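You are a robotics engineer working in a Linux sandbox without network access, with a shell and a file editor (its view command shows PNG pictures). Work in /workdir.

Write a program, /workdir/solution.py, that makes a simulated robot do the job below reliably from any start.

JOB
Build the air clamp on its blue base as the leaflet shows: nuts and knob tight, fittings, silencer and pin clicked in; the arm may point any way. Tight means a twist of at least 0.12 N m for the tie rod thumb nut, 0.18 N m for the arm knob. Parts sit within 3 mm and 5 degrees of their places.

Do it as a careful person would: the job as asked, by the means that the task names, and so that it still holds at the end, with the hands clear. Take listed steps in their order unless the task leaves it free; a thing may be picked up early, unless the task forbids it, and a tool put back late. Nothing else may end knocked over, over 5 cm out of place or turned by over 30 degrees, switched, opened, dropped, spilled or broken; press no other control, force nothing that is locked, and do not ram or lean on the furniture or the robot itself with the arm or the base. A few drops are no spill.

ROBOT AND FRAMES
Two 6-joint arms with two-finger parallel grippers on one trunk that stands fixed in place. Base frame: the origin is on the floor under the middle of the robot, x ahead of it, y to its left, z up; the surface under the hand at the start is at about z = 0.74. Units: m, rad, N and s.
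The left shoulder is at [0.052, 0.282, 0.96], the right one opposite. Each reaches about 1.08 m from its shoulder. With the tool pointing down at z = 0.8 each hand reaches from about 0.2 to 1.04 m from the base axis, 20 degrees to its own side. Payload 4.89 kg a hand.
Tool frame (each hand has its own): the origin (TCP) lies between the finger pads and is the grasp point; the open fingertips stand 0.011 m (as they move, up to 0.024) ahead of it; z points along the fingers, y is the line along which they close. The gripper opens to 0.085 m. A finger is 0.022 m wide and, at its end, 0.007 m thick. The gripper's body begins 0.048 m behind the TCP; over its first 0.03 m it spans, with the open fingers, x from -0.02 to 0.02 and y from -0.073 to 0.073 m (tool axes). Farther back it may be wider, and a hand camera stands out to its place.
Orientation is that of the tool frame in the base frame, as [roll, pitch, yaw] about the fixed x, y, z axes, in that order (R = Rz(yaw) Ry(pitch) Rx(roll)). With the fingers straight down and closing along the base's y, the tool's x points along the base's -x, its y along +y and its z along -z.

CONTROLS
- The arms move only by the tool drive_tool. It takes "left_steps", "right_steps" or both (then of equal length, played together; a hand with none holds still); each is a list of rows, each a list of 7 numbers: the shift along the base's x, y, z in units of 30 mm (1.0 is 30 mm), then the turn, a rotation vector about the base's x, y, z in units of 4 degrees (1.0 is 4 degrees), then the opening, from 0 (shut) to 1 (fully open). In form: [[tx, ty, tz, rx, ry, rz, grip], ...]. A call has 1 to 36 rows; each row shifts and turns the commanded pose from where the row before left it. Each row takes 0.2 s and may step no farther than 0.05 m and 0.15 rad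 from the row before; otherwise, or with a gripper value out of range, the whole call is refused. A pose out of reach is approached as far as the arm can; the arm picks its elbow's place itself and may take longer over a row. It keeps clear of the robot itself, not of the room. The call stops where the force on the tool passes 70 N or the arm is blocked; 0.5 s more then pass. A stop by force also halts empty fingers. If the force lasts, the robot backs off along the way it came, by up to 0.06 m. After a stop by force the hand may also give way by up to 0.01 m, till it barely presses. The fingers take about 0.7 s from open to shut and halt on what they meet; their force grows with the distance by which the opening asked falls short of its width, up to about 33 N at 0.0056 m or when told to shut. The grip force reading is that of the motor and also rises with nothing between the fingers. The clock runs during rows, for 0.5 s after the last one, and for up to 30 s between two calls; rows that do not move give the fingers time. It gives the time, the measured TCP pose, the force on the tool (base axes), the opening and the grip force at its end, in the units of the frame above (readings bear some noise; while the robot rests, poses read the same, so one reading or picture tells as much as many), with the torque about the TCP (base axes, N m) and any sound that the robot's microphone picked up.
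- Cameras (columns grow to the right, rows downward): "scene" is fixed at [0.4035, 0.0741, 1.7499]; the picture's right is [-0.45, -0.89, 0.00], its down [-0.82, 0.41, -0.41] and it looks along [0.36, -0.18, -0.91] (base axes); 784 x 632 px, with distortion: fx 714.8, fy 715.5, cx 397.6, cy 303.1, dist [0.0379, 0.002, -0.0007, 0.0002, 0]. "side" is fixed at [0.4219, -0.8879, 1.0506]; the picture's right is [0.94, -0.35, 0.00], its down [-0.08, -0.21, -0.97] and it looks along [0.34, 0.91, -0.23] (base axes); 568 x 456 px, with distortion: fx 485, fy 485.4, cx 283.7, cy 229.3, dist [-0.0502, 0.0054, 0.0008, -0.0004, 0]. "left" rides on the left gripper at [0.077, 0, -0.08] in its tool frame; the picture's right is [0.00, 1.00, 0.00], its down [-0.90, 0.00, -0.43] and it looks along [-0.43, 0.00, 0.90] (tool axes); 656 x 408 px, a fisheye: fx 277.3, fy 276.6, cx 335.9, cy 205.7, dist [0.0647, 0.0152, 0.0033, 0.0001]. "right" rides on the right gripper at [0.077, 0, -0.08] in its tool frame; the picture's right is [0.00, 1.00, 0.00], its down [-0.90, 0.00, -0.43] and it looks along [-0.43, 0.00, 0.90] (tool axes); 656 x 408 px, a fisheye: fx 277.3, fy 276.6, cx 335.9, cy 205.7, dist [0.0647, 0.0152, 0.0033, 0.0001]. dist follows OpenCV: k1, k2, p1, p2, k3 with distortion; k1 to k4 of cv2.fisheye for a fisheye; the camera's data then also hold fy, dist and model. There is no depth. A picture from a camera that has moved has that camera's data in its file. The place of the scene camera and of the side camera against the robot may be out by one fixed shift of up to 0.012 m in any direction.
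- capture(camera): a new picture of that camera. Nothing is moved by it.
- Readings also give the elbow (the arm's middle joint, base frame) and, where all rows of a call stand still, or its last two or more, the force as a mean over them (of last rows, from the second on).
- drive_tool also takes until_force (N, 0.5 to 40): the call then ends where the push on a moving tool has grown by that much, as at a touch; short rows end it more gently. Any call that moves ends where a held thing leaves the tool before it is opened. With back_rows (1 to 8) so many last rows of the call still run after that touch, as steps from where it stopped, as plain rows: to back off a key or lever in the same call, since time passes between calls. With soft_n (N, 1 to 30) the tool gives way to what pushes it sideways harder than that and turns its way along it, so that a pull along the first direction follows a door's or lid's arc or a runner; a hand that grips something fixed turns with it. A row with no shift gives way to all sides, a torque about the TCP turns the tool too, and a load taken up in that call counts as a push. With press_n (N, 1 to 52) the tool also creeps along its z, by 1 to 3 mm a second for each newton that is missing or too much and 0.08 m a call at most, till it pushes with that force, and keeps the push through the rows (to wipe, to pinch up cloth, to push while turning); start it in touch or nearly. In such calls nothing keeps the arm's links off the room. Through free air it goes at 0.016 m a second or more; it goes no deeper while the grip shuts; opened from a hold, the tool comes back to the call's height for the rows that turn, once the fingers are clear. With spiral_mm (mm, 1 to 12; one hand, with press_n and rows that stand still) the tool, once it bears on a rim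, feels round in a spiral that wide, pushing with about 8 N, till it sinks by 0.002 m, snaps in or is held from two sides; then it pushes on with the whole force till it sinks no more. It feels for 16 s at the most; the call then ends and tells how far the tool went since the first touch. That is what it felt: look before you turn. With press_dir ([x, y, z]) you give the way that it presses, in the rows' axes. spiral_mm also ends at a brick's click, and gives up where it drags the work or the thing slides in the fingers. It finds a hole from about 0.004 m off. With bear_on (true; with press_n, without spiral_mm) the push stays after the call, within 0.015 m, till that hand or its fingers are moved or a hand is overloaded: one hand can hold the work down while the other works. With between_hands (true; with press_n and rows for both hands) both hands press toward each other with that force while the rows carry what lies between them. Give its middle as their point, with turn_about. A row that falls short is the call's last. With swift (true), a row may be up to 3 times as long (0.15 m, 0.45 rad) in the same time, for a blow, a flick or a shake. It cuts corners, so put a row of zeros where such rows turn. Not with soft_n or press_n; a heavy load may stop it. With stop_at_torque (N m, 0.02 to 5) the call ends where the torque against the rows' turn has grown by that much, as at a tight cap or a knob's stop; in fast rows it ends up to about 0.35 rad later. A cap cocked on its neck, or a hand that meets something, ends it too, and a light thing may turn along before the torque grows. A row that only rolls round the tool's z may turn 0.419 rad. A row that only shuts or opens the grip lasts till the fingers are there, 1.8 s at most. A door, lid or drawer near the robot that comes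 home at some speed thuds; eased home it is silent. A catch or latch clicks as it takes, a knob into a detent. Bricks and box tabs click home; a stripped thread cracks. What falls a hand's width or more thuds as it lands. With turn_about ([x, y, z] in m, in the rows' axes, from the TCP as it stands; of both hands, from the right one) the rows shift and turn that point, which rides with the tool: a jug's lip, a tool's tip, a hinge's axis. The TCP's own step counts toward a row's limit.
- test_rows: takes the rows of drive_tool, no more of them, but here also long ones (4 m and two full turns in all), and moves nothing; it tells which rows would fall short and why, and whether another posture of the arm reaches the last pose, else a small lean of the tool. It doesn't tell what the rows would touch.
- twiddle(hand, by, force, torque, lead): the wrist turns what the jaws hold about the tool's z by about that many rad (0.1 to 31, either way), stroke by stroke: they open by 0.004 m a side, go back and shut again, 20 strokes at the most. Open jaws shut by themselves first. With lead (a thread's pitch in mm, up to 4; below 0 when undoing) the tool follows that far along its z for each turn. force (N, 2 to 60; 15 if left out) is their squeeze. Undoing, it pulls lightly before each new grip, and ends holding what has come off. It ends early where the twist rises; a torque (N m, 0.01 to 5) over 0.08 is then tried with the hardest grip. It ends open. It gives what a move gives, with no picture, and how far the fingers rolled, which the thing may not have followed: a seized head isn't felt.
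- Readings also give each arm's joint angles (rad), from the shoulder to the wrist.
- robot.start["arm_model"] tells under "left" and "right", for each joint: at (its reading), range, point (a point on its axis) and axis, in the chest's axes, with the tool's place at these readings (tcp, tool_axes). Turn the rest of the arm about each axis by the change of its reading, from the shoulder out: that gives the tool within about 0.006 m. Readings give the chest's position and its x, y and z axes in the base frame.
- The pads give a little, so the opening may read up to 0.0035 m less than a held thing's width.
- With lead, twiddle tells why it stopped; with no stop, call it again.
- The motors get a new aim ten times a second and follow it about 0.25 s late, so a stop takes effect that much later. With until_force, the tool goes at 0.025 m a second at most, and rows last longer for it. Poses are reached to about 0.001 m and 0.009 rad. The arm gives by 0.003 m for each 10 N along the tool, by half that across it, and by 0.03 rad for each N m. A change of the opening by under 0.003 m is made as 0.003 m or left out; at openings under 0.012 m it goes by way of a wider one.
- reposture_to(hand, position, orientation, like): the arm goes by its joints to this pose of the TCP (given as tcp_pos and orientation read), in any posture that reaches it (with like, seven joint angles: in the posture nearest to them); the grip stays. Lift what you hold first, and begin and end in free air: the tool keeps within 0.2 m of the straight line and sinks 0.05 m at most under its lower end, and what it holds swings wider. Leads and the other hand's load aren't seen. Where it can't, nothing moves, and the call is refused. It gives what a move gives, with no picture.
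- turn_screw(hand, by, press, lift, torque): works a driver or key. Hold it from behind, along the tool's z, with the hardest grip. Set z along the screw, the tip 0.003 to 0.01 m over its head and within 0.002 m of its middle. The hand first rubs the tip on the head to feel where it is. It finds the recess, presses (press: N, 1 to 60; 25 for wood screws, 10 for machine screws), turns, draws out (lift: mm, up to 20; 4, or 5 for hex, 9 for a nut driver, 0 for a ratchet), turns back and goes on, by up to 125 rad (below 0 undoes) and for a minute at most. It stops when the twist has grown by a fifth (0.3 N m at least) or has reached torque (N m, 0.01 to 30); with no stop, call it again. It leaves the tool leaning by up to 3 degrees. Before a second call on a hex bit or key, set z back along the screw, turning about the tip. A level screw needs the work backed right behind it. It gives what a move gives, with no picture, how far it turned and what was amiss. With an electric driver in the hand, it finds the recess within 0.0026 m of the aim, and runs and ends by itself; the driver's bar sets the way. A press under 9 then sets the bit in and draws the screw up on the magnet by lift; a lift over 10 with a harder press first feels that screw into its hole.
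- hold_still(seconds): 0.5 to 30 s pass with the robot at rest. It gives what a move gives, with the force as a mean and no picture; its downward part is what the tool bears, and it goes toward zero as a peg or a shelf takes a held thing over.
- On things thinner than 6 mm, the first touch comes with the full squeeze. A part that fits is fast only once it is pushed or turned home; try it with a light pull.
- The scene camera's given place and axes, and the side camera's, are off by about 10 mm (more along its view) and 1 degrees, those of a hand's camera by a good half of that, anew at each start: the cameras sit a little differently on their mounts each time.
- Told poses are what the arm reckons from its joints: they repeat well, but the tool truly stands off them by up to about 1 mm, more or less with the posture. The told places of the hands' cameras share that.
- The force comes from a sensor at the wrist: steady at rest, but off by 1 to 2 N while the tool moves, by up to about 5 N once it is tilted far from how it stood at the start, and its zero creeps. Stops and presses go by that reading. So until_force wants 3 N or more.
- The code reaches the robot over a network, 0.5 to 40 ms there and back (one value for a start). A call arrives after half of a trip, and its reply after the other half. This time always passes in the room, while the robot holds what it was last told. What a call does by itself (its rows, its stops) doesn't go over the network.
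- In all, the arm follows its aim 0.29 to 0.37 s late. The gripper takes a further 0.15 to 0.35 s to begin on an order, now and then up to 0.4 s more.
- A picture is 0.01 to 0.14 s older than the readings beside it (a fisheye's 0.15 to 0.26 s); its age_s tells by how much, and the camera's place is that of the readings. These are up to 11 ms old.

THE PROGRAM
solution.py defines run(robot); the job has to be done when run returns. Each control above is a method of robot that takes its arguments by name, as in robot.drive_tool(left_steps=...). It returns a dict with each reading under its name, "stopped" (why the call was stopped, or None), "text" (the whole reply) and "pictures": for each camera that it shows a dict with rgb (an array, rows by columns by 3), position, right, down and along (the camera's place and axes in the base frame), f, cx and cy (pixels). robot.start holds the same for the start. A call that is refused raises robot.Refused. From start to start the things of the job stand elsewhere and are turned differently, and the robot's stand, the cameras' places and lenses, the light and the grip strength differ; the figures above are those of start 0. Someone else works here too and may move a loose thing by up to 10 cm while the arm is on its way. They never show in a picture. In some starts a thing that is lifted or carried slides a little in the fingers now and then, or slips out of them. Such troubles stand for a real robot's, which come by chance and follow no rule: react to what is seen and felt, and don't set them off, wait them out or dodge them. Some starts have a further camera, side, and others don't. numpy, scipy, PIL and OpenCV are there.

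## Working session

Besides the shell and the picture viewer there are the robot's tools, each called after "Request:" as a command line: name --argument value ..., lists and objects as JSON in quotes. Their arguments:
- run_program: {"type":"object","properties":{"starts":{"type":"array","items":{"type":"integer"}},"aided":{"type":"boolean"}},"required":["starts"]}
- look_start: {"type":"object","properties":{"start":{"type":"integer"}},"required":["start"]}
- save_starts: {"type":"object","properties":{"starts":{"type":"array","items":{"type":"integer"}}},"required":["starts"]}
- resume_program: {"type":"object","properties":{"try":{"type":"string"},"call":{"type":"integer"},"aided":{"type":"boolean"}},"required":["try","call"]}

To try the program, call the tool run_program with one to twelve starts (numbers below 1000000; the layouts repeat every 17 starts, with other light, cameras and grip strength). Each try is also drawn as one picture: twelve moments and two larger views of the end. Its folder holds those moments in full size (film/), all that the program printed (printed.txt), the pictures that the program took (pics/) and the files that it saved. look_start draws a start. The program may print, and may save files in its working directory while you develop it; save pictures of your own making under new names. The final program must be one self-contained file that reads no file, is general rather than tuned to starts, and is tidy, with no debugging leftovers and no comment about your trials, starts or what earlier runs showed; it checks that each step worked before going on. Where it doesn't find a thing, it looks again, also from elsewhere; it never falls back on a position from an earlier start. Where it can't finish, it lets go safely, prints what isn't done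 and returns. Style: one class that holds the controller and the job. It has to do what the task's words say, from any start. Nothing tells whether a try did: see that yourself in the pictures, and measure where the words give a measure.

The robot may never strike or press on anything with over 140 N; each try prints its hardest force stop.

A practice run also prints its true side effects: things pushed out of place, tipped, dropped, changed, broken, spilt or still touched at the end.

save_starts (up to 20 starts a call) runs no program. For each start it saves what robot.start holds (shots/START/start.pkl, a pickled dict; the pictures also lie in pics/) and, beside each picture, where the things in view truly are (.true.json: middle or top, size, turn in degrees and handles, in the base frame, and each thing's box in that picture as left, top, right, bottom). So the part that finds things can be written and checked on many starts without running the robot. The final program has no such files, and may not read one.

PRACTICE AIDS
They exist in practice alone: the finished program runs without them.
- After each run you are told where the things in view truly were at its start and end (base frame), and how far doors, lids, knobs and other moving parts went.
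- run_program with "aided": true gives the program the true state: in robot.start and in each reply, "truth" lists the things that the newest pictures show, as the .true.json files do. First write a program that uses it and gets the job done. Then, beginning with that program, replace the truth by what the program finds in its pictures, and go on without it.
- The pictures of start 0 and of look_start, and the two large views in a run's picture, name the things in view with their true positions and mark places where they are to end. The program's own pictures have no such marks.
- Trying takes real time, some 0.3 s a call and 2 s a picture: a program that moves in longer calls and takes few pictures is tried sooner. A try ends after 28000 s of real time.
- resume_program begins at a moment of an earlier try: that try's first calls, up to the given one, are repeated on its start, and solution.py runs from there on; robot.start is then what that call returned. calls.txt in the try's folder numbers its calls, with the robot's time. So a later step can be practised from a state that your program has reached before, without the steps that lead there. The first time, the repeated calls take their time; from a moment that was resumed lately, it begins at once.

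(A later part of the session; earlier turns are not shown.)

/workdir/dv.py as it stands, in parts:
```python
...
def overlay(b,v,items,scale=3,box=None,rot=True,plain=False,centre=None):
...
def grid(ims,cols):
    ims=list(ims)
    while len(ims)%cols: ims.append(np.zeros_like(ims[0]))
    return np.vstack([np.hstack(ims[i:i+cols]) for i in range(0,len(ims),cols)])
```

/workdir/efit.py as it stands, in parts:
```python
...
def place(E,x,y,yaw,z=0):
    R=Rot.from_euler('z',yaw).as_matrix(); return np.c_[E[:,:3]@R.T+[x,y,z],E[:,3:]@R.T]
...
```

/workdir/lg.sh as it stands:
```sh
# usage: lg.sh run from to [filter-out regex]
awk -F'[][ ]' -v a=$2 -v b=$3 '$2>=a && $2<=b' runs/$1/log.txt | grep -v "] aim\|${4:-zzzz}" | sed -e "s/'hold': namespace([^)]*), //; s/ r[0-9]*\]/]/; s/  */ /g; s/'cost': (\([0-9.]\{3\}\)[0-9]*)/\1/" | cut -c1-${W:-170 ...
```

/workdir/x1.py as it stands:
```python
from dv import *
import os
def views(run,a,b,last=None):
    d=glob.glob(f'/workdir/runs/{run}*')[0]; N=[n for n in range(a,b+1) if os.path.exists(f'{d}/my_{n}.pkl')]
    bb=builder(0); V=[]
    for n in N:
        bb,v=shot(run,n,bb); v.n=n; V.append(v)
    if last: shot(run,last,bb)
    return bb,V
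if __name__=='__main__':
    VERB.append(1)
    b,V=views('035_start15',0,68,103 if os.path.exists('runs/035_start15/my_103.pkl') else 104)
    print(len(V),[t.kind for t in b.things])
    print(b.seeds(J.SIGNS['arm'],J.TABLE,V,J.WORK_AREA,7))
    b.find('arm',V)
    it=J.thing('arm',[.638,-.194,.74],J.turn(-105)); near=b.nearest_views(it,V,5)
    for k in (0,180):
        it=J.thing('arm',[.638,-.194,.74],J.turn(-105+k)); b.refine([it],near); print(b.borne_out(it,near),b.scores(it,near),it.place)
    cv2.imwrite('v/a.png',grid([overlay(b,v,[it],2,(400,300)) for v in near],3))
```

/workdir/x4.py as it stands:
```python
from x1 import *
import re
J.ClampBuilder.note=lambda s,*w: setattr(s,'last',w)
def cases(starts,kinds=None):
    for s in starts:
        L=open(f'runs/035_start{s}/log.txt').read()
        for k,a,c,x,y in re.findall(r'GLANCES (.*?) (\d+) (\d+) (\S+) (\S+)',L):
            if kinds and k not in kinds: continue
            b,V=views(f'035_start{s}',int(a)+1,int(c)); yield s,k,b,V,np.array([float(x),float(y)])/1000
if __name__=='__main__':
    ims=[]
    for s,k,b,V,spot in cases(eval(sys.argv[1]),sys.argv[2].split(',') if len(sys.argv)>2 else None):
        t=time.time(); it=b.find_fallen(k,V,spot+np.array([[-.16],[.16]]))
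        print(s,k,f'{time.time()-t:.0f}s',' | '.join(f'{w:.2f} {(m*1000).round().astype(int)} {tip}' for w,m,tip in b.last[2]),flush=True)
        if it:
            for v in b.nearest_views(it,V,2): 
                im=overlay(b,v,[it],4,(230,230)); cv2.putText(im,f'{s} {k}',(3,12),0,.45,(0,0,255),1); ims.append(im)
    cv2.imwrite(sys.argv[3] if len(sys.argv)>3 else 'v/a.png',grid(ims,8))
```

```bash
cd /workdir; grep -h -B1 -A1 "] press" runs/032_start*/log.txt runs/031*/log.txt runs/030*/log.txt | grep -v "^--" | sed -e 's/chest position.*//' | cut -c1-230 | head -90
```

```text
[110 257s r372] aim 0 [  1.2  -1.1 -79. ] [1.594 3.267 0.169]
[110 257s r372] press 8 {'spiral_mm': 2} 3.70 None None  since the first touch: [0.0012, -0.0015, -0.079]
[111 258s r375] aim 1 [-0.2  0.5  0.2] [ 0.717 -0.282  0.116]
[201 438s r575] aim 0 [  0.    0.4 -27.9] [0.098 0.057 0.02 ]
[201 438s r575] press 4 {'spiral_mm': 2} -0.20 None stopped in row 8 (right hand): it sank and bears again, or is held from two sides; the commanded pose is now the measured one 0], [-0.0001, 0.0, 1.0]]stopped in row 8 (right hand
[202 440s r578] aim 1 [0.1 0.  0. ] [-0.078 -0.045  0.   ]
[204 447s r601] aim 0 [ -0.8  -1.2 -16.1] [ 0.  0. -0.]
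[204 447s r601] press 4 {'spiral_mm': 4} -0.10 None stopped in row 8 (right hand): it sank and bears again, or is held from two sides; the commanded pose is now the measured one , 0.0], [0.0, 0.0, 1.0]]stopped in row 8 (right hand
[205 448s r604] aim 1 [0. 0. 0.] [-0.02  -0.144 -0.   ]
[324 1020s r1356] aim 0 [  1.9   1.  -12.3] [ 0.015 -0.055  0.   ]
[324 1020s r1356] press 4 {'spiral_mm': 2} 0.30 None stopped in row 8 (right hand): it sank and bears again, or is held from two sides; the commanded pose is now the measured one , 0.0], [0.0, 0.0, 1.0]]stopped in row 8 (right han
[325 1021s r1358] aim 1 [0.  0.  0.1] [ 0.033  0.009 -0.   ]
[160 375s r532] aim 0 [ -1.3  -1.6 -48.2] [ 0.142 -0.318 -0.683]
[160 375s r532] press 4 {'spiral_mm': 2} 4.20 None None st touch: [-0.001, -0.0013, 0.0]
[161 376s r536] aim 1 [-0.2 -0.3  0. ] [0.184 0.107 0.526]
[208 477s r625] aim 0 [  0.6  -0.4 -15.8] [ 0.221  0.059 -0.286]
[208 477s r625] press 4 {'spiral_mm': 2} 0.50 None stopped in row 8 (right hand): it sank and bears again, or is held from two sides; the commanded pose is now the measured one , 0.0], [0.0, 0.0, 1.0]]stopped in row 8 (right hand)
[209 478s r627] aim 1 [ 0.  -0.1  0. ] [ 0.023  0.006 -0.   ]
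[361 1552s r2289] aim 0 [-0.5  0.3 -1.3] [ 0.001 -0.458  0.   ]
[361 1552s r2289] press 20 {} 20.10 snap None tool's z of: [2.793, -3.142]
[362 1553s r2291] aim 1 [ 0.1 -0.2  0. ] [0.304 0.115 0.051]
[378 1588s r2329] aim 0 [-1.6 -0.3 -5.7] [ 0.167 -0.688  0.741]
[378 1588s r2329] press 4 {'spiral_mm': 2} 0.90 None stopped in row 8 (right hand): it sank and bears again, or is held from two sides; the commanded pose is now the measured one , 0.0], [0.0, 0.0, 1.0]]stopped in row 8 (right han
[379 1589s r2331] aim 1 [0.1 0.2 0. ] [0.088 0.059 0.013]
[380 1591s r2336] aim 0 [ 0.75  0.1  -2.1 ] [ 0.16  -0.657 -0.078]
[380 1591s r2336] press 20 {} 18.10 None None e tool's z of: [2.793, -3.316]
[381 1592s r2338] aim 1 [-0.3 -0.1  0.1] [-0.089  0.114  0.036]
[382 1594s r2343] aim 0 [ 0.15 -0.15 -3.35] [ 0.079 -0.286  0.051]
[382 1594s r2343] press 26 {} 18.30 None None the tool's z of: [2.793, -3.316]
[383 1596s r2345] aim 1 [0.2 0.1 0.1] [-0.203  0.457 -0.063]
[384 1598s r2350] aim 0 [ 0.    0.05 -0.05] [0.011 0.    0.113]
[384 1598s r2350] press 32 {} 16.10 None None rn about the tool's z of: [2.793, -3.316]
[385 1599s r2352] aim 1 [0.2 0.1 0. ] [-0.197 -0.117 -0.03 ]
[401 1626s r2379] aim 0 [ 0.9  0.1 -3.2] [ 0.171 -0.429  0.129]
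[401 1626s r2379] press 20 {} 17.60 None None e tool's z of: [3.142, -2.967]
[402 1627s r2382] aim 1 [-0.1  0.2  0.2] [-0.374  0.197 -0.128]
[403 1630s r2387] aim 0 [-0.25 -0.1  -0.8 ] [ 0.131 -0.232  0.05 ]
[403 1630s r2387] press 26 {} 17.80 None None he tool's z of: [3.142, -2.967]
[404 1631s r2390] aim 1 [0.  0.  0.1] [-0.056 -0.133 -0.   ]
[405 1633s r2395] aim 0 [ 0.   -0.1  -0.05] [-0.013 -0.122 -0.057]
[405 1633s r2395] press 32 {} 16.20 None None  the tool's z of: [3.142, -2.967]
[406 1634s r2397] aim 1 [ 0.  -0.1  0. ] [ 0.251 -0.17   0.133]
[422 1661s r2427] aim 0 [ 0.3  1.9 -2.3] [ 0.243 -0.647  0.004]
[422 1661s r2427] press 20 {} 18.40 snap None z of: [2.967, -2.967]
[423 1662s r2429] aim 1 [ 0.  -0.3  0.2] [-0.147  0.198  0.046]
[334 1327s r1655] aim 0 [-1.6 -1.  -0.4] [ 0.138 -0.199 -0.538]
[334 1327s r1655] press 4 {'spiral_mm': 2} 3.40 None None t touch: [-0.0014, -0.0006, -0.0001]
[335 1328s r1659] aim 1 [0.1 0.1 0.1] [-0.056  0.333  0.583]
[337 1337s r1684] aim 0 [  0.7   2.3 -25.4] [-0.904  0.497  0.671]
[337 1337s r1684] press 4 {'spiral_mm': 4} 0.60 None stopped in row 8 (right hand): it sank and bears again, or is held from two sides; the commanded pose is now the measured one , 0.0], [0.0, 0.0, 1.0]]stopped in row 8 (right han
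[338 1338s r1688] aim 1 [-0.1  0.  -0.1] [ 0.212 -0.126 -0.001]
[354 1388s r1788] aim 0 [-1.7 -1.1  0. ] [ 0.335 -0.33  -0.436]
[354 1388s r1788] press 4 {'spiral_mm': 2} 2.30 None None  first touch: [-0.0014, -0.001, 0.0]
[355 1389s r1791] aim 1 [-0.5  0.3  0. ] [-0.198  0.054  0.83 ]
[357 1400s r1830] aim 0 [ 0.   4.7 -4.4] [-0.934  0.721 -0.052]
[357 1400s r1830] press 4 {'spiral_mm': 4} -1.80 None stopped in row 8 (left hand): it sank and bears again, or is held from two sides; the commanded pose is now the measured one 01], [0.0, -0.0001, 1.0]]stopped in row 8 (left han
[358 1400s r1833] aim 1 [-0.5 -0.7  0. ] [-0.696  0.186 -0.089]
[387 1631s r2220] aim 0 [-2.  -0.1 -7.8] [-0.119  0.459 -0.038]
[387 1631s r2220] press 4 {'spiral_mm': 2} -0.60 None stopped in row 8 (left hand): it sank and bears again, or is held from two sides; the commanded pose is now the measured one 0, 0.0], [0.0, 0.0, 1.0]]stopped in row 8 (left han
[388 1632s r2222] aim 1 [ 0.  -0.1  0. ] [-0.032  0.    -0.   ]
[389 1634s r2227] aim 0 [-0.3  -0.45 -1.1 ] [-0.007 -0.286  0.003]
[389 1634s r2227] press 20 {} 19.60 snap None ool's z of: [3.316, -2.618]
[390 1636s r2229] aim 1 [0. 0. 0.] [-0.022  0.     0.   ]
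[406 1670s r2266] aim 0 [-3.4 -0.3 -7.6] [-0.561  0.27  -0.15 ]
[406 1670s r2266] press 4 {'spiral_mm': 2} -0.90 None stopped in row 8 (left hand): it sank and bears again, or is held from two sides; the commanded pose is now the measured one 0, 0.0], [0.0, 0.0, 1.0]]stopped in row 8 (left han
[407 1671s r2268] aim 1 [-0.1 -0.1  0. ] [-0.13  -0.142  0.092]
[408 1673s r2272] aim 0 [ 0.45 -0.45 -1.2 ] [-0.093 -0.598  0.074]
[408 1673s r2272] press 20 {} 19.20 None None out the tool's z of: [2.967, -2.967]
[409 1674s r2274] aim 1 [-0.1  0.1  0.2] [-0.163  0.163 -0.057]
[410 1676s r2279] aim 0 [ 0.85 -0.15 -2.5 ] [ 0.043 -0.309 -0.029]
[410 1676s r2279] press 26 {} 15.40 None None bout the tool's z of: [2.967, -2.967]
[411 1677s r2281] aim 1 [0.  0.  0.1] [ 0.115  0.087 -0.04 ]
[412 1679s r2286] aim 0 [-0.1   0.   -0.25] [ 0.058  0.044 -0.02 ]
[412 1679s r2286] press 32 {} 13.80 snap None f: [2.967, -2.967]
[413 1680s r2288] aim 1 [0.  0.1 0. ] [-0.115 -0.087 -0.103]
[429 1714s r2327] aim 0 [-1.7 -0.4 -7.4] [-0.275 -1.204 -0.072]
[429 1714s r2327] press 4 {'spiral_mm': 2} 1.40 None stopped in row 8 (left hand): it sank and bears again, or is held from two sides; the commanded pose is now the measured one 01], [0.0, -0.0001, 1.0]]stopped in row 8 (left hand
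[430 1715s r2330] aim 1 [ 0.  -0.2  0. ] [-0.088  0.116 -0.048]
[431 1717s r2334] aim 0 [ 0.7 -0.4 -1.3] [-0.155 -0.515  0.003]
[431 1717s r2334] press 20 {} 19.40 None None bout the tool's z of: [3.316, -2.618]
[432 1718s r2337] aim 1 [-0.1  0.   0.1] [0.033 0.057 0.007]
[433 1720s r2341] aim 0 [ 0.25  0.   -2.25] [-0.049 -0.258 -0.015]
[433 1720s r2341] press 26 {} 17.10 None None n about the tool's z of: [3.316, -2.618]
[434 1721s r2343] aim 1 [-0.1 -0.1  0.1] [ 0.308 -0.058  0.097]
[435 1724s r2348] aim 0 [-0.05 -0.05 -0.05] [ 0.043 -0.258  0.017]
[435 1724s r2348] press 32 {} 15.90 None None urn about the tool's z of: [3.316, -2.618]
[436 1724s r2350] aim 1 [0.1 0.1 0.1] [-0.087  0.287 -0.082]
[452 1750s r2377] aim 0 [ 0.5 -0.3 -1.8] [-0.139 -0.714  0.031]
[452 1750s r2377] press 20 {} 18.20 snap None  tool's z of: [2.793, -3.142]
[453 1751s r2380] aim 1 [0.  0.3 0.2] [ 0.078 -0.045 -0.073]grep: runs/031*/log.txt: No such file or directory
grep: runs/030*/log.txt: No such file or directory
```

```bash
cd /workdir; cat runs/034_start1/log.txt | cut -c1-200 | tail -45; ./lg.sh 032_start4 300 900 "truth-est\|route" | cut -c1-190 | head -70
```

```text
[248 523s r88] open F [ 0.  -0.4 -0.4] T [ 0.06 -0.01 -0.01] op 23.90 0.10 tcp [881.6   5.9 879.8] j -150
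[250 528s r90] back F [-0.1  0.  -1.1] T [ 0.   -0.03 -0.01] op 23.90 0.00 tcp [881.    5.5 878.8] j 150
[251 529s r95] shut F [-0.1  0.1 -1. ] T [-0.05 -0.03  0.  ] op 16.00 6.60 tcp [881.    5.5 878.9] j 150
[252 533s r111]   ROLL None F [ 2.4 -2.8 -0.4] T [-0.03 -0.06 -0.01] op 15.30 5.10 tcp [882.2   4.9 878.8] j -150
[253 533s r112] 2 [('r head', [0.864, 0.039, 0.831], -90.0), ('mb nut', [0.883, 0.004, 0.854], -145.0)]
[254 534s r114] open F [ 0.1  0.1 -1.2] T [-0.04  0.01 -0.03] op 23.90 0.00 tcp [881.7   5.4 879.3] j -150
[256 538s r117] back F [-0.3  0.1 -0.7] T [-0.02 -0.05 -0.01] op 23.90 0.00 tcp [881.4   5.4 879.1] j 150
[257 540s r121] shut F [ 0.2  0.1 -0.7] T [-0.07  0.05 -0.02] op 16.00 15.40 tcp [881.3   5.  878.2] j 150
[258 541s r127]   roll F [ 3.1 -1.2 -0.9] T [0.04 0.13 0.01] op 16.40 17.10 tcp [881.8   5.4 878.2] j 100
[259 542s r134]   roll F [-0.1 -1.3 -1.3] T [ 0.13 -0.07  0.  ] op 15.50 13.90 tcp [881.8   4.7 878.4] j 50
[260 544s r140]   roll F [ 2.6 -2.8 -0.6] T [-0.06  0.05 -0.01] op 14.80 12.20 tcp [881.7   4.6 878.6] j 0
[261 545s r148]   roll F [ 0.8 -1.3 -1.2] T [-0.03  0.07  0.  ] op 15.30 13.30 tcp [881.6   4.7 878.4] j -50
[262 546s r155]   roll F [ 1.9 -0.3 -0.8] T [ 0.02  0.09 -0.04] op 15.30 14.50 tcp [881.8   4.8 878.3] j -100
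[263 547s r163]   roll F [ 2.1 -1.7  0.2] T [0.08 0.03 0.01] op 15.30 13.00 tcp [881.9   4.7 878.1] j -150
[264 547s r164] 3 [('r head', [0.864, 0.039, 0.831], -90.0), ('mb nut', [0.883, 0.004, 0.853], -101.0)]
[265 549s r170] open F [ 0.8 -1.2 -1. ] T [0.15 0.11 0.  ] op 24.40 0.00 tcp [881.4   5.6 878. ] j -150
[267 553s r174] back F [-0.8 -0.9 -1.1] T [ 0.11 -0.13  0.  ] op 24.40 0.00 tcp [881.5   5.3 877.5] j 150
[268 554s r179] shut F [-4.1 -1.  -0.6] T [ 0.03 -0.04  0.01] op 16.00 16.70 tcp [881.3   5.  877.5] j 150
[269 558s r196]   ROLL None F [ 1.8 -1.8 -0.4] T [0.02 0.04 0.02] op 15.30 14.80 tcp [882.    4.8 877.8] j -150
[270 558s r198] 4 [('r head', [0.864, 0.039, 0.831], -90.0), ('mb nut', [0.883, 0.004, 0.852], -56.0)]
[271 559s r205] open F [ 0.3  0.  -0.4] T [-0.03  0.05 -0.01] op 24.40 0.10 tcp [881.5   5.7 877.9] j -150
[273 563s r213] back F [ 0.6  0.1 -0.6] T [-0.01  0.07 -0.01] op 24.40 0.00 tcp [881.7   5.5 876.9] j 150
[274 565s r218] shut F [-2.2 -0.8 -0.9] T [-0.03  0.11 -0.01] op 16.00 15.90 tcp [881.3   5.2 877. ] j 150
[275 568s r237]   ROLL None F [ 2.  -1.9 -0.7] T [0.06 0.1  0.  ] op 15.30 13.80 tcp [881.9   4.9 876.9] j -150
[276 568s r238] 5 [('r head', [0.863, 0.039, 0.831], -90.0), ('mb nut', [0.883, 0.004, 0.852], -11.0)]
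[277 570s r246] open F [ 0.6 -0.2 -0.2] T [ 0.01  0.07 -0.02] op 24.40 0.00 tcp [881.9   4.8 877.1] j -150
[279 574s r255] back F [-0.1 -0.8 -1.1] T [ 0.09 -0.03 -0.01] op 24.40 0.10 tcp [881.8   5.4 875.9] j 150
[280 575s r259] shut F [-3.6 -0.7 -0.5] T [-0.01  0.02  0.  ] op 16.00 16.40 tcp [881.6   5.2 875.9] j 150
[281 578s r270] CALL drive_tool stopped in row 13 (left hand): the torque grew by the amount asked; the commanded pose is now the measured one None
[281 578s r270]   ROLL stopped in row 13 (left hand): the torque grew by the amount asked; the commanded pose is now the measured one F [-0.2 -1.1 -1.1] T [ 0.09  0.02 -0.08] op 15.50 16.40 tcp [882.2
[282 578s r271] 6 [('r head', [0.864, 0.039, 0.831], -90.0), ('mb nut', [0.883, 0.004, 0.851], 60.0)]
[284 582s r274] back F [ 0.4  0.3 -1.7] T [-0.05  0.04 -0.02] op 23.90 0.10 tcp [882.2   5.1 875.9] j 20
[285 583s r276] shut F [ 1.3 -2.2 -1.2] T [ 0.    0.06 -0.06] op 15.50 43.80 tcp [881.7   4.4 876.1] j 20
[286 584s r279]   tight None F [-0.1 -0.8 -0.5] T [ 0.06 -0.04 -0.06] op 15.30 42.90 tcp [881.4   4.3 876. ] j 17
[287 585s r281]   tight None F [-3.5 -0.7  0.1] T [0.09 0.01 0.05] op 15.30 43.70 tcp [881.4   4.4 876.1] j 14
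[288 586s r284]   tight None F [ 0.7 -1.5  0. ] T [0.16 0.04 0.14] op 14.80 43.20 tcp [881.3   4.4 876.1] j 11
[289 587s r287]   tight None F [ 0.6 -1.7 -0.6] T [0.17 0.05 0.14] op 14.80 43.90 tcp [881.3   4.4 876.1] j 8
[290 588s r290]   tight None F [ 2.  -0.8 -0.6] T [0.08 0.08 0.14] op 14.80 43.90 tcp [881.4   4.5 876. ] j 5
[291 589s r293]   tight None F [-3.7 -0.2 -0.1] T [0.03 0.04 0.18] op 14.80 43.40 tcp [881.3   4.5 876. ] j 2
[292 590s r295]   tight None F [ 0.5 -0.1 -0.2] T [-0.04  0.04  0.22] op 14.80 44.00 tcp [881.3   4.5 876. ] j -1
[293 590s r298]   tight None F [-3.4 -0.5  0.1] T [ 0.09 -0.06  0.25] op 14.80 44.10 tcp [881.3   4.5 876. ] j -4
[294 591s r300]   tight None F [-0.8 -1.2  0. ] T [-0.03 -0.05  0.22] op 15.30 43.90 tcp [881.3   4.5 876. ] j -6
[295 592s r302]   tight None F [-3.1  0.  -0.6] T [ 0.06 -0.01  0.22] op 15.30 43.50 tcp [881.3   4.5 876. ] j -10
[296 593s r304]   tight None F [ 0.  -1.1  0.1] T [-0.06  0.03  0.35] op 15.30 44.50 tcp [881.2   4.5 875.9] j -13
[297 593s r305] [('r head', [0.864, 0.039, 0.831], -90.0), ('mb nut', [0.883, 0.004, 0.851], 41.0)]
[301 1216s] square 9.20
[303 1219s] relay arm {2.4, 'hand': 'right', 'take': ([ 0.993, -0.1 , 0.768, 65.049, 30. ]), 'put': None, 'short': 0}
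[305 1224s] confirm arm 2.07 [ 0.127 0.253 -0. ] -115.03
[308 1229s] gripped arm 22.00 21.80
[309 1229s] slide arm -0.30 1.73
[315 1248s] plan arm [ 0.681 -0.079 0.74 ] {0.9, 'hand': 'right', 'take': ([ 0.681, -0.079, 0.766, 100.165, 0. ]), 'put': ([ 0.859, -0.032, 0.894, 100. , 0. ]), 'short': 
[318 1258s] confirm arm 2.28 [-0.631 0.567 -0. ] 100.17
[321 1263s] gripped arm 22.00 21.80
[322 1263s] slide arm 0.79 2.10
[325 1269s] slide arm 1.11 1.65
[327 1273s] touch arm [ 0.421 -0.247 -0.101] [1.6, -0.3, 0.7] 0
[330 1276s] seated arm -4.00 1.98
[330 1276s] === STEP 15 knob MB 345
[330 1276s] plan knob [ 0.987 -0.248 0.74 ] {3.8, 'hand': 'right', 'take': ([ 0.984, -0.249, 0.771, 15. , 7. ]), 'put': ([ 0.861, -0.061, 0.92 , 15. , 7. ]), 'short': 0}
[332 1282s] confirm knob 2.56 [-0.048 -0.083 -0. ] -0.00
[335 1288s] gripped knob 27.60 26.60
[336 1288s] slide knob -0.43 2.13
[339 1294s] slide knob -0.33 1.69
[341 1296s] touch knob [ 0.002 -0.138 0.499] [1.5, -0.8, 1.1] 0
[345 1372s] twiddle 18.33 -0.70 None
[346 1426s] CALL twiddle the grip shut on nothing None
[346 1426s] twiddle 26.36 -6.40 the grip shut on nothing
[346 1426s] NOT TIGHT knob
[356 1449s] arm (1.7488200837980208, (1.0)) 101.00
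[357 1449s] seated knob 0.00 1.56
[357 1449s] === STEP 16 silencer MB 345
[357 1449s] plan silencer [ 0.724 -0.39 0.761] {1.2, 'hand': 'right', 'take': ([ 0.72 , -0.389, 0.799, -15. , 18. ]), 'put': ([ 0.809, -0.06 , 0.796, 0. , 18. ]), 'short'
[359 1459s] confirm silencer 2.28 [0.858 0.01 0. ] -0.43
[362 1464s] gripped silencer 14.00 13.00
[363 1464s] slide silencer -0.57 0.84
[366 1472s] slide silencer -0.57 0.62
[368 1475s] touch silencer [-0.45 0.169 8.074] [1.1, -0.8, 0.5] 0
[369 1491s] CALL drive_tool stopped in row 8 (right hand): it sank and bears again, or is held from two sides; the commanded pose is now the measure None
[369 1491s] press 4 {'spiral_mm': 2} 0.90 None stopped in row 8 (right hand): it sank and bears again, or is held from two sides; the commanded pose is now the measured o
[370 1492s] spiral silencer [0.796 1.513 6.608] [1.3, -1.2, -0.2]
[371 1493s] touch silencer [0.896 1.513 6.508] [2.2, -1.0, 0.1] 0
[372 1501s] CALL drive_tool stopped in row 8 (right hand): it sank and bears again, or is held from two sides; the commanded pose is now the measure None
[372 1501s] press 4 {'spiral_mm': 4} 0.80 None stopped in row 8 (right hand): it sank and bears again, or is held from two sides; the commanded pose is now the measured o
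[373 1502s] spiral silencer [ 0.687 -1.447 6.527] [1.6, 0.4, 0.1]
[374 1503s] touch silencer [ 0.687 -1.447 6.427] [1.6, 0.1, 0.6] 0
[376 1504s] slide silencer -0.57 0.40
[378 1507s] touch silencer [ 0.319 -0.257 6.2 ] [1.7, -0.7, 0.0] 0
[379 1521s] CALL drive_tool stopped in row 8 (right hand): it sank and bears again, or is held from two sides; the commanded pose is now the measure None
[379 1521s] press 4 {'spiral_mm': 2} 0.80 None stopped in row 8 (right hand): it sank and bears again, or is held from two sides; the commanded pose is now the measured o
[380 1522s] spiral silencer [3.688 1.431 4.728] [1.2, -1.2, -0.1]
[381 1523s] touch silencer [3.733 1.408 4.511] [2.3, -0.9, 0.4] 0
[382 1532s] CALL drive_tool stopped in row 8 (right hand): it sank and bears again, or is held from two sides; the commanded pose is now the measure None
[382 1532s] press 4 {'spiral_mm': 4} -0.40 None stopped in row 8 (right hand): it sank and bears again, or is held from two sides; the commanded pose is now the measured 
[383 1532s] spiral silencer [ 6.41 -0.42 2.819] [1.6, 0.3, 0.0]
[384 1534s] touch silencer [ 6.811 -0.511 2.519] [2.4, -0.1, -0.3] 0
[386 1535s] slide silencer -0.57 0.23
[388 1538s] touch silencer [ 0.05 -0.115 4.774] [1.0, -0.8, 0.7] 0
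[389 1555s] press 4 {'spiral_mm': 2} 3.90 None None first touch: [0.0008, -0.0001, -0.0046]chest position: [-0.0, -0.0001, 0.9599]chest axes: [[1.0, 0.0, 0.0001], [0.0, 1
[390 1556s] spiral silencer [ 0.065 -0.714 0.285] [1.7, -0.1, 0.7]
[391 1558s] press 20 {} 19.40 None None out the tool's z of: [2.618, -3.316]chest position: [-0.0003, -0.0001, 0.9599]chest axes: [[1.0, 0.0, 0.0005], [0.0, 1.0, 0.0], [-
[393 1561s] press 26 {} 18.40 None None bout the tool's z of: [2.618, -3.316]chest position: [-0.0006, 0.0001, 0.9601]chest axes: [[1.0, 0.0, 0.0008], [0.0, 1.0, 0.0], [-
[395 1565s] press 32 {} 15.60 None None about the tool's z of: [2.618, -3.316]chest position: [-0.0007, 0.0001, 0.9601]chest axes: [[1.0, 0.0, 0.001], [0.0, 1.0, 0.0], [-
[396 1566s] NO CLICK silencer
[400 1571s] seated silencer 8.00 1.10
[402 1575s] seated silencer 11.00 0.77
[404 1579s] seated silencer 1.00 0.17
[406 1585s] seated silencer -4.00 0.49
[406 1585s] NOT SEATED silencer
[406 1585s] === STEP 17 fitting MB 345
[406 1585s] plan fitting [ 0.724 -0.31 0.761] {1.0, 'hand': 'right', 'take': ([ 0.72 , -0.31 , 0.799, 0. , 14. ]), 'put': ([ 0.809, -0.026, 0.796, 0. , 14. ]), 'short': 0
[408 1596s] confirm fitting 1.92 [-0.185 -0.454 -0. ] 0.00
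[411 1601s] gripped fitting 14.80 15.00
[412 1601s] slide fitting -0.49 1.06
[415 1608s] slide fitting -0.49 0.14
[417 1611s] touch fitting [0.311 0.235 0.3 ] [1.3, -0.8, 0.7] 0
```

```bash
cd /workdir; cat > x10.py <<'E'
from x4 import *
ims=[]
for s,k,b,V,spot in list(cases([15],['fitting']))[:1]+list(cases([9],['pin']))+list(cases([12],['silencer'])):
    print(s,k,spot,[(t.kind,t.place) for t in b.things if np.linalg.norm(t.place[:2]-spot)<.08])
    for v in V: ims.append(overlay(b,v,[t for t in b.things if np.linalg.norm(t.place[:2]-spot)<.15],2,(600,440),centre=np.r_[spot,.75]))
cv2.imwrite('v/a.png',grid(ims,3))
E
python x10.py
```

```text
15 fitting [ 0.724 -0.209] [('fitting', array([ 0.724, -0.25 ,  0.761])), ('fitting rack', array([ 0.724, -0.23 ,  0.74 ]))]
9 pin [ 0.835 -0.096] [('nut', array([ 0.824, -0.159,  0.74 ]))]
12 silencer [ 0.724 -0.439] [('fitting', array([ 0.724, -0.4  ,  0.761])), ('fitting rack', array([ 0.724, -0.38 ,  0.74 ]))]
```

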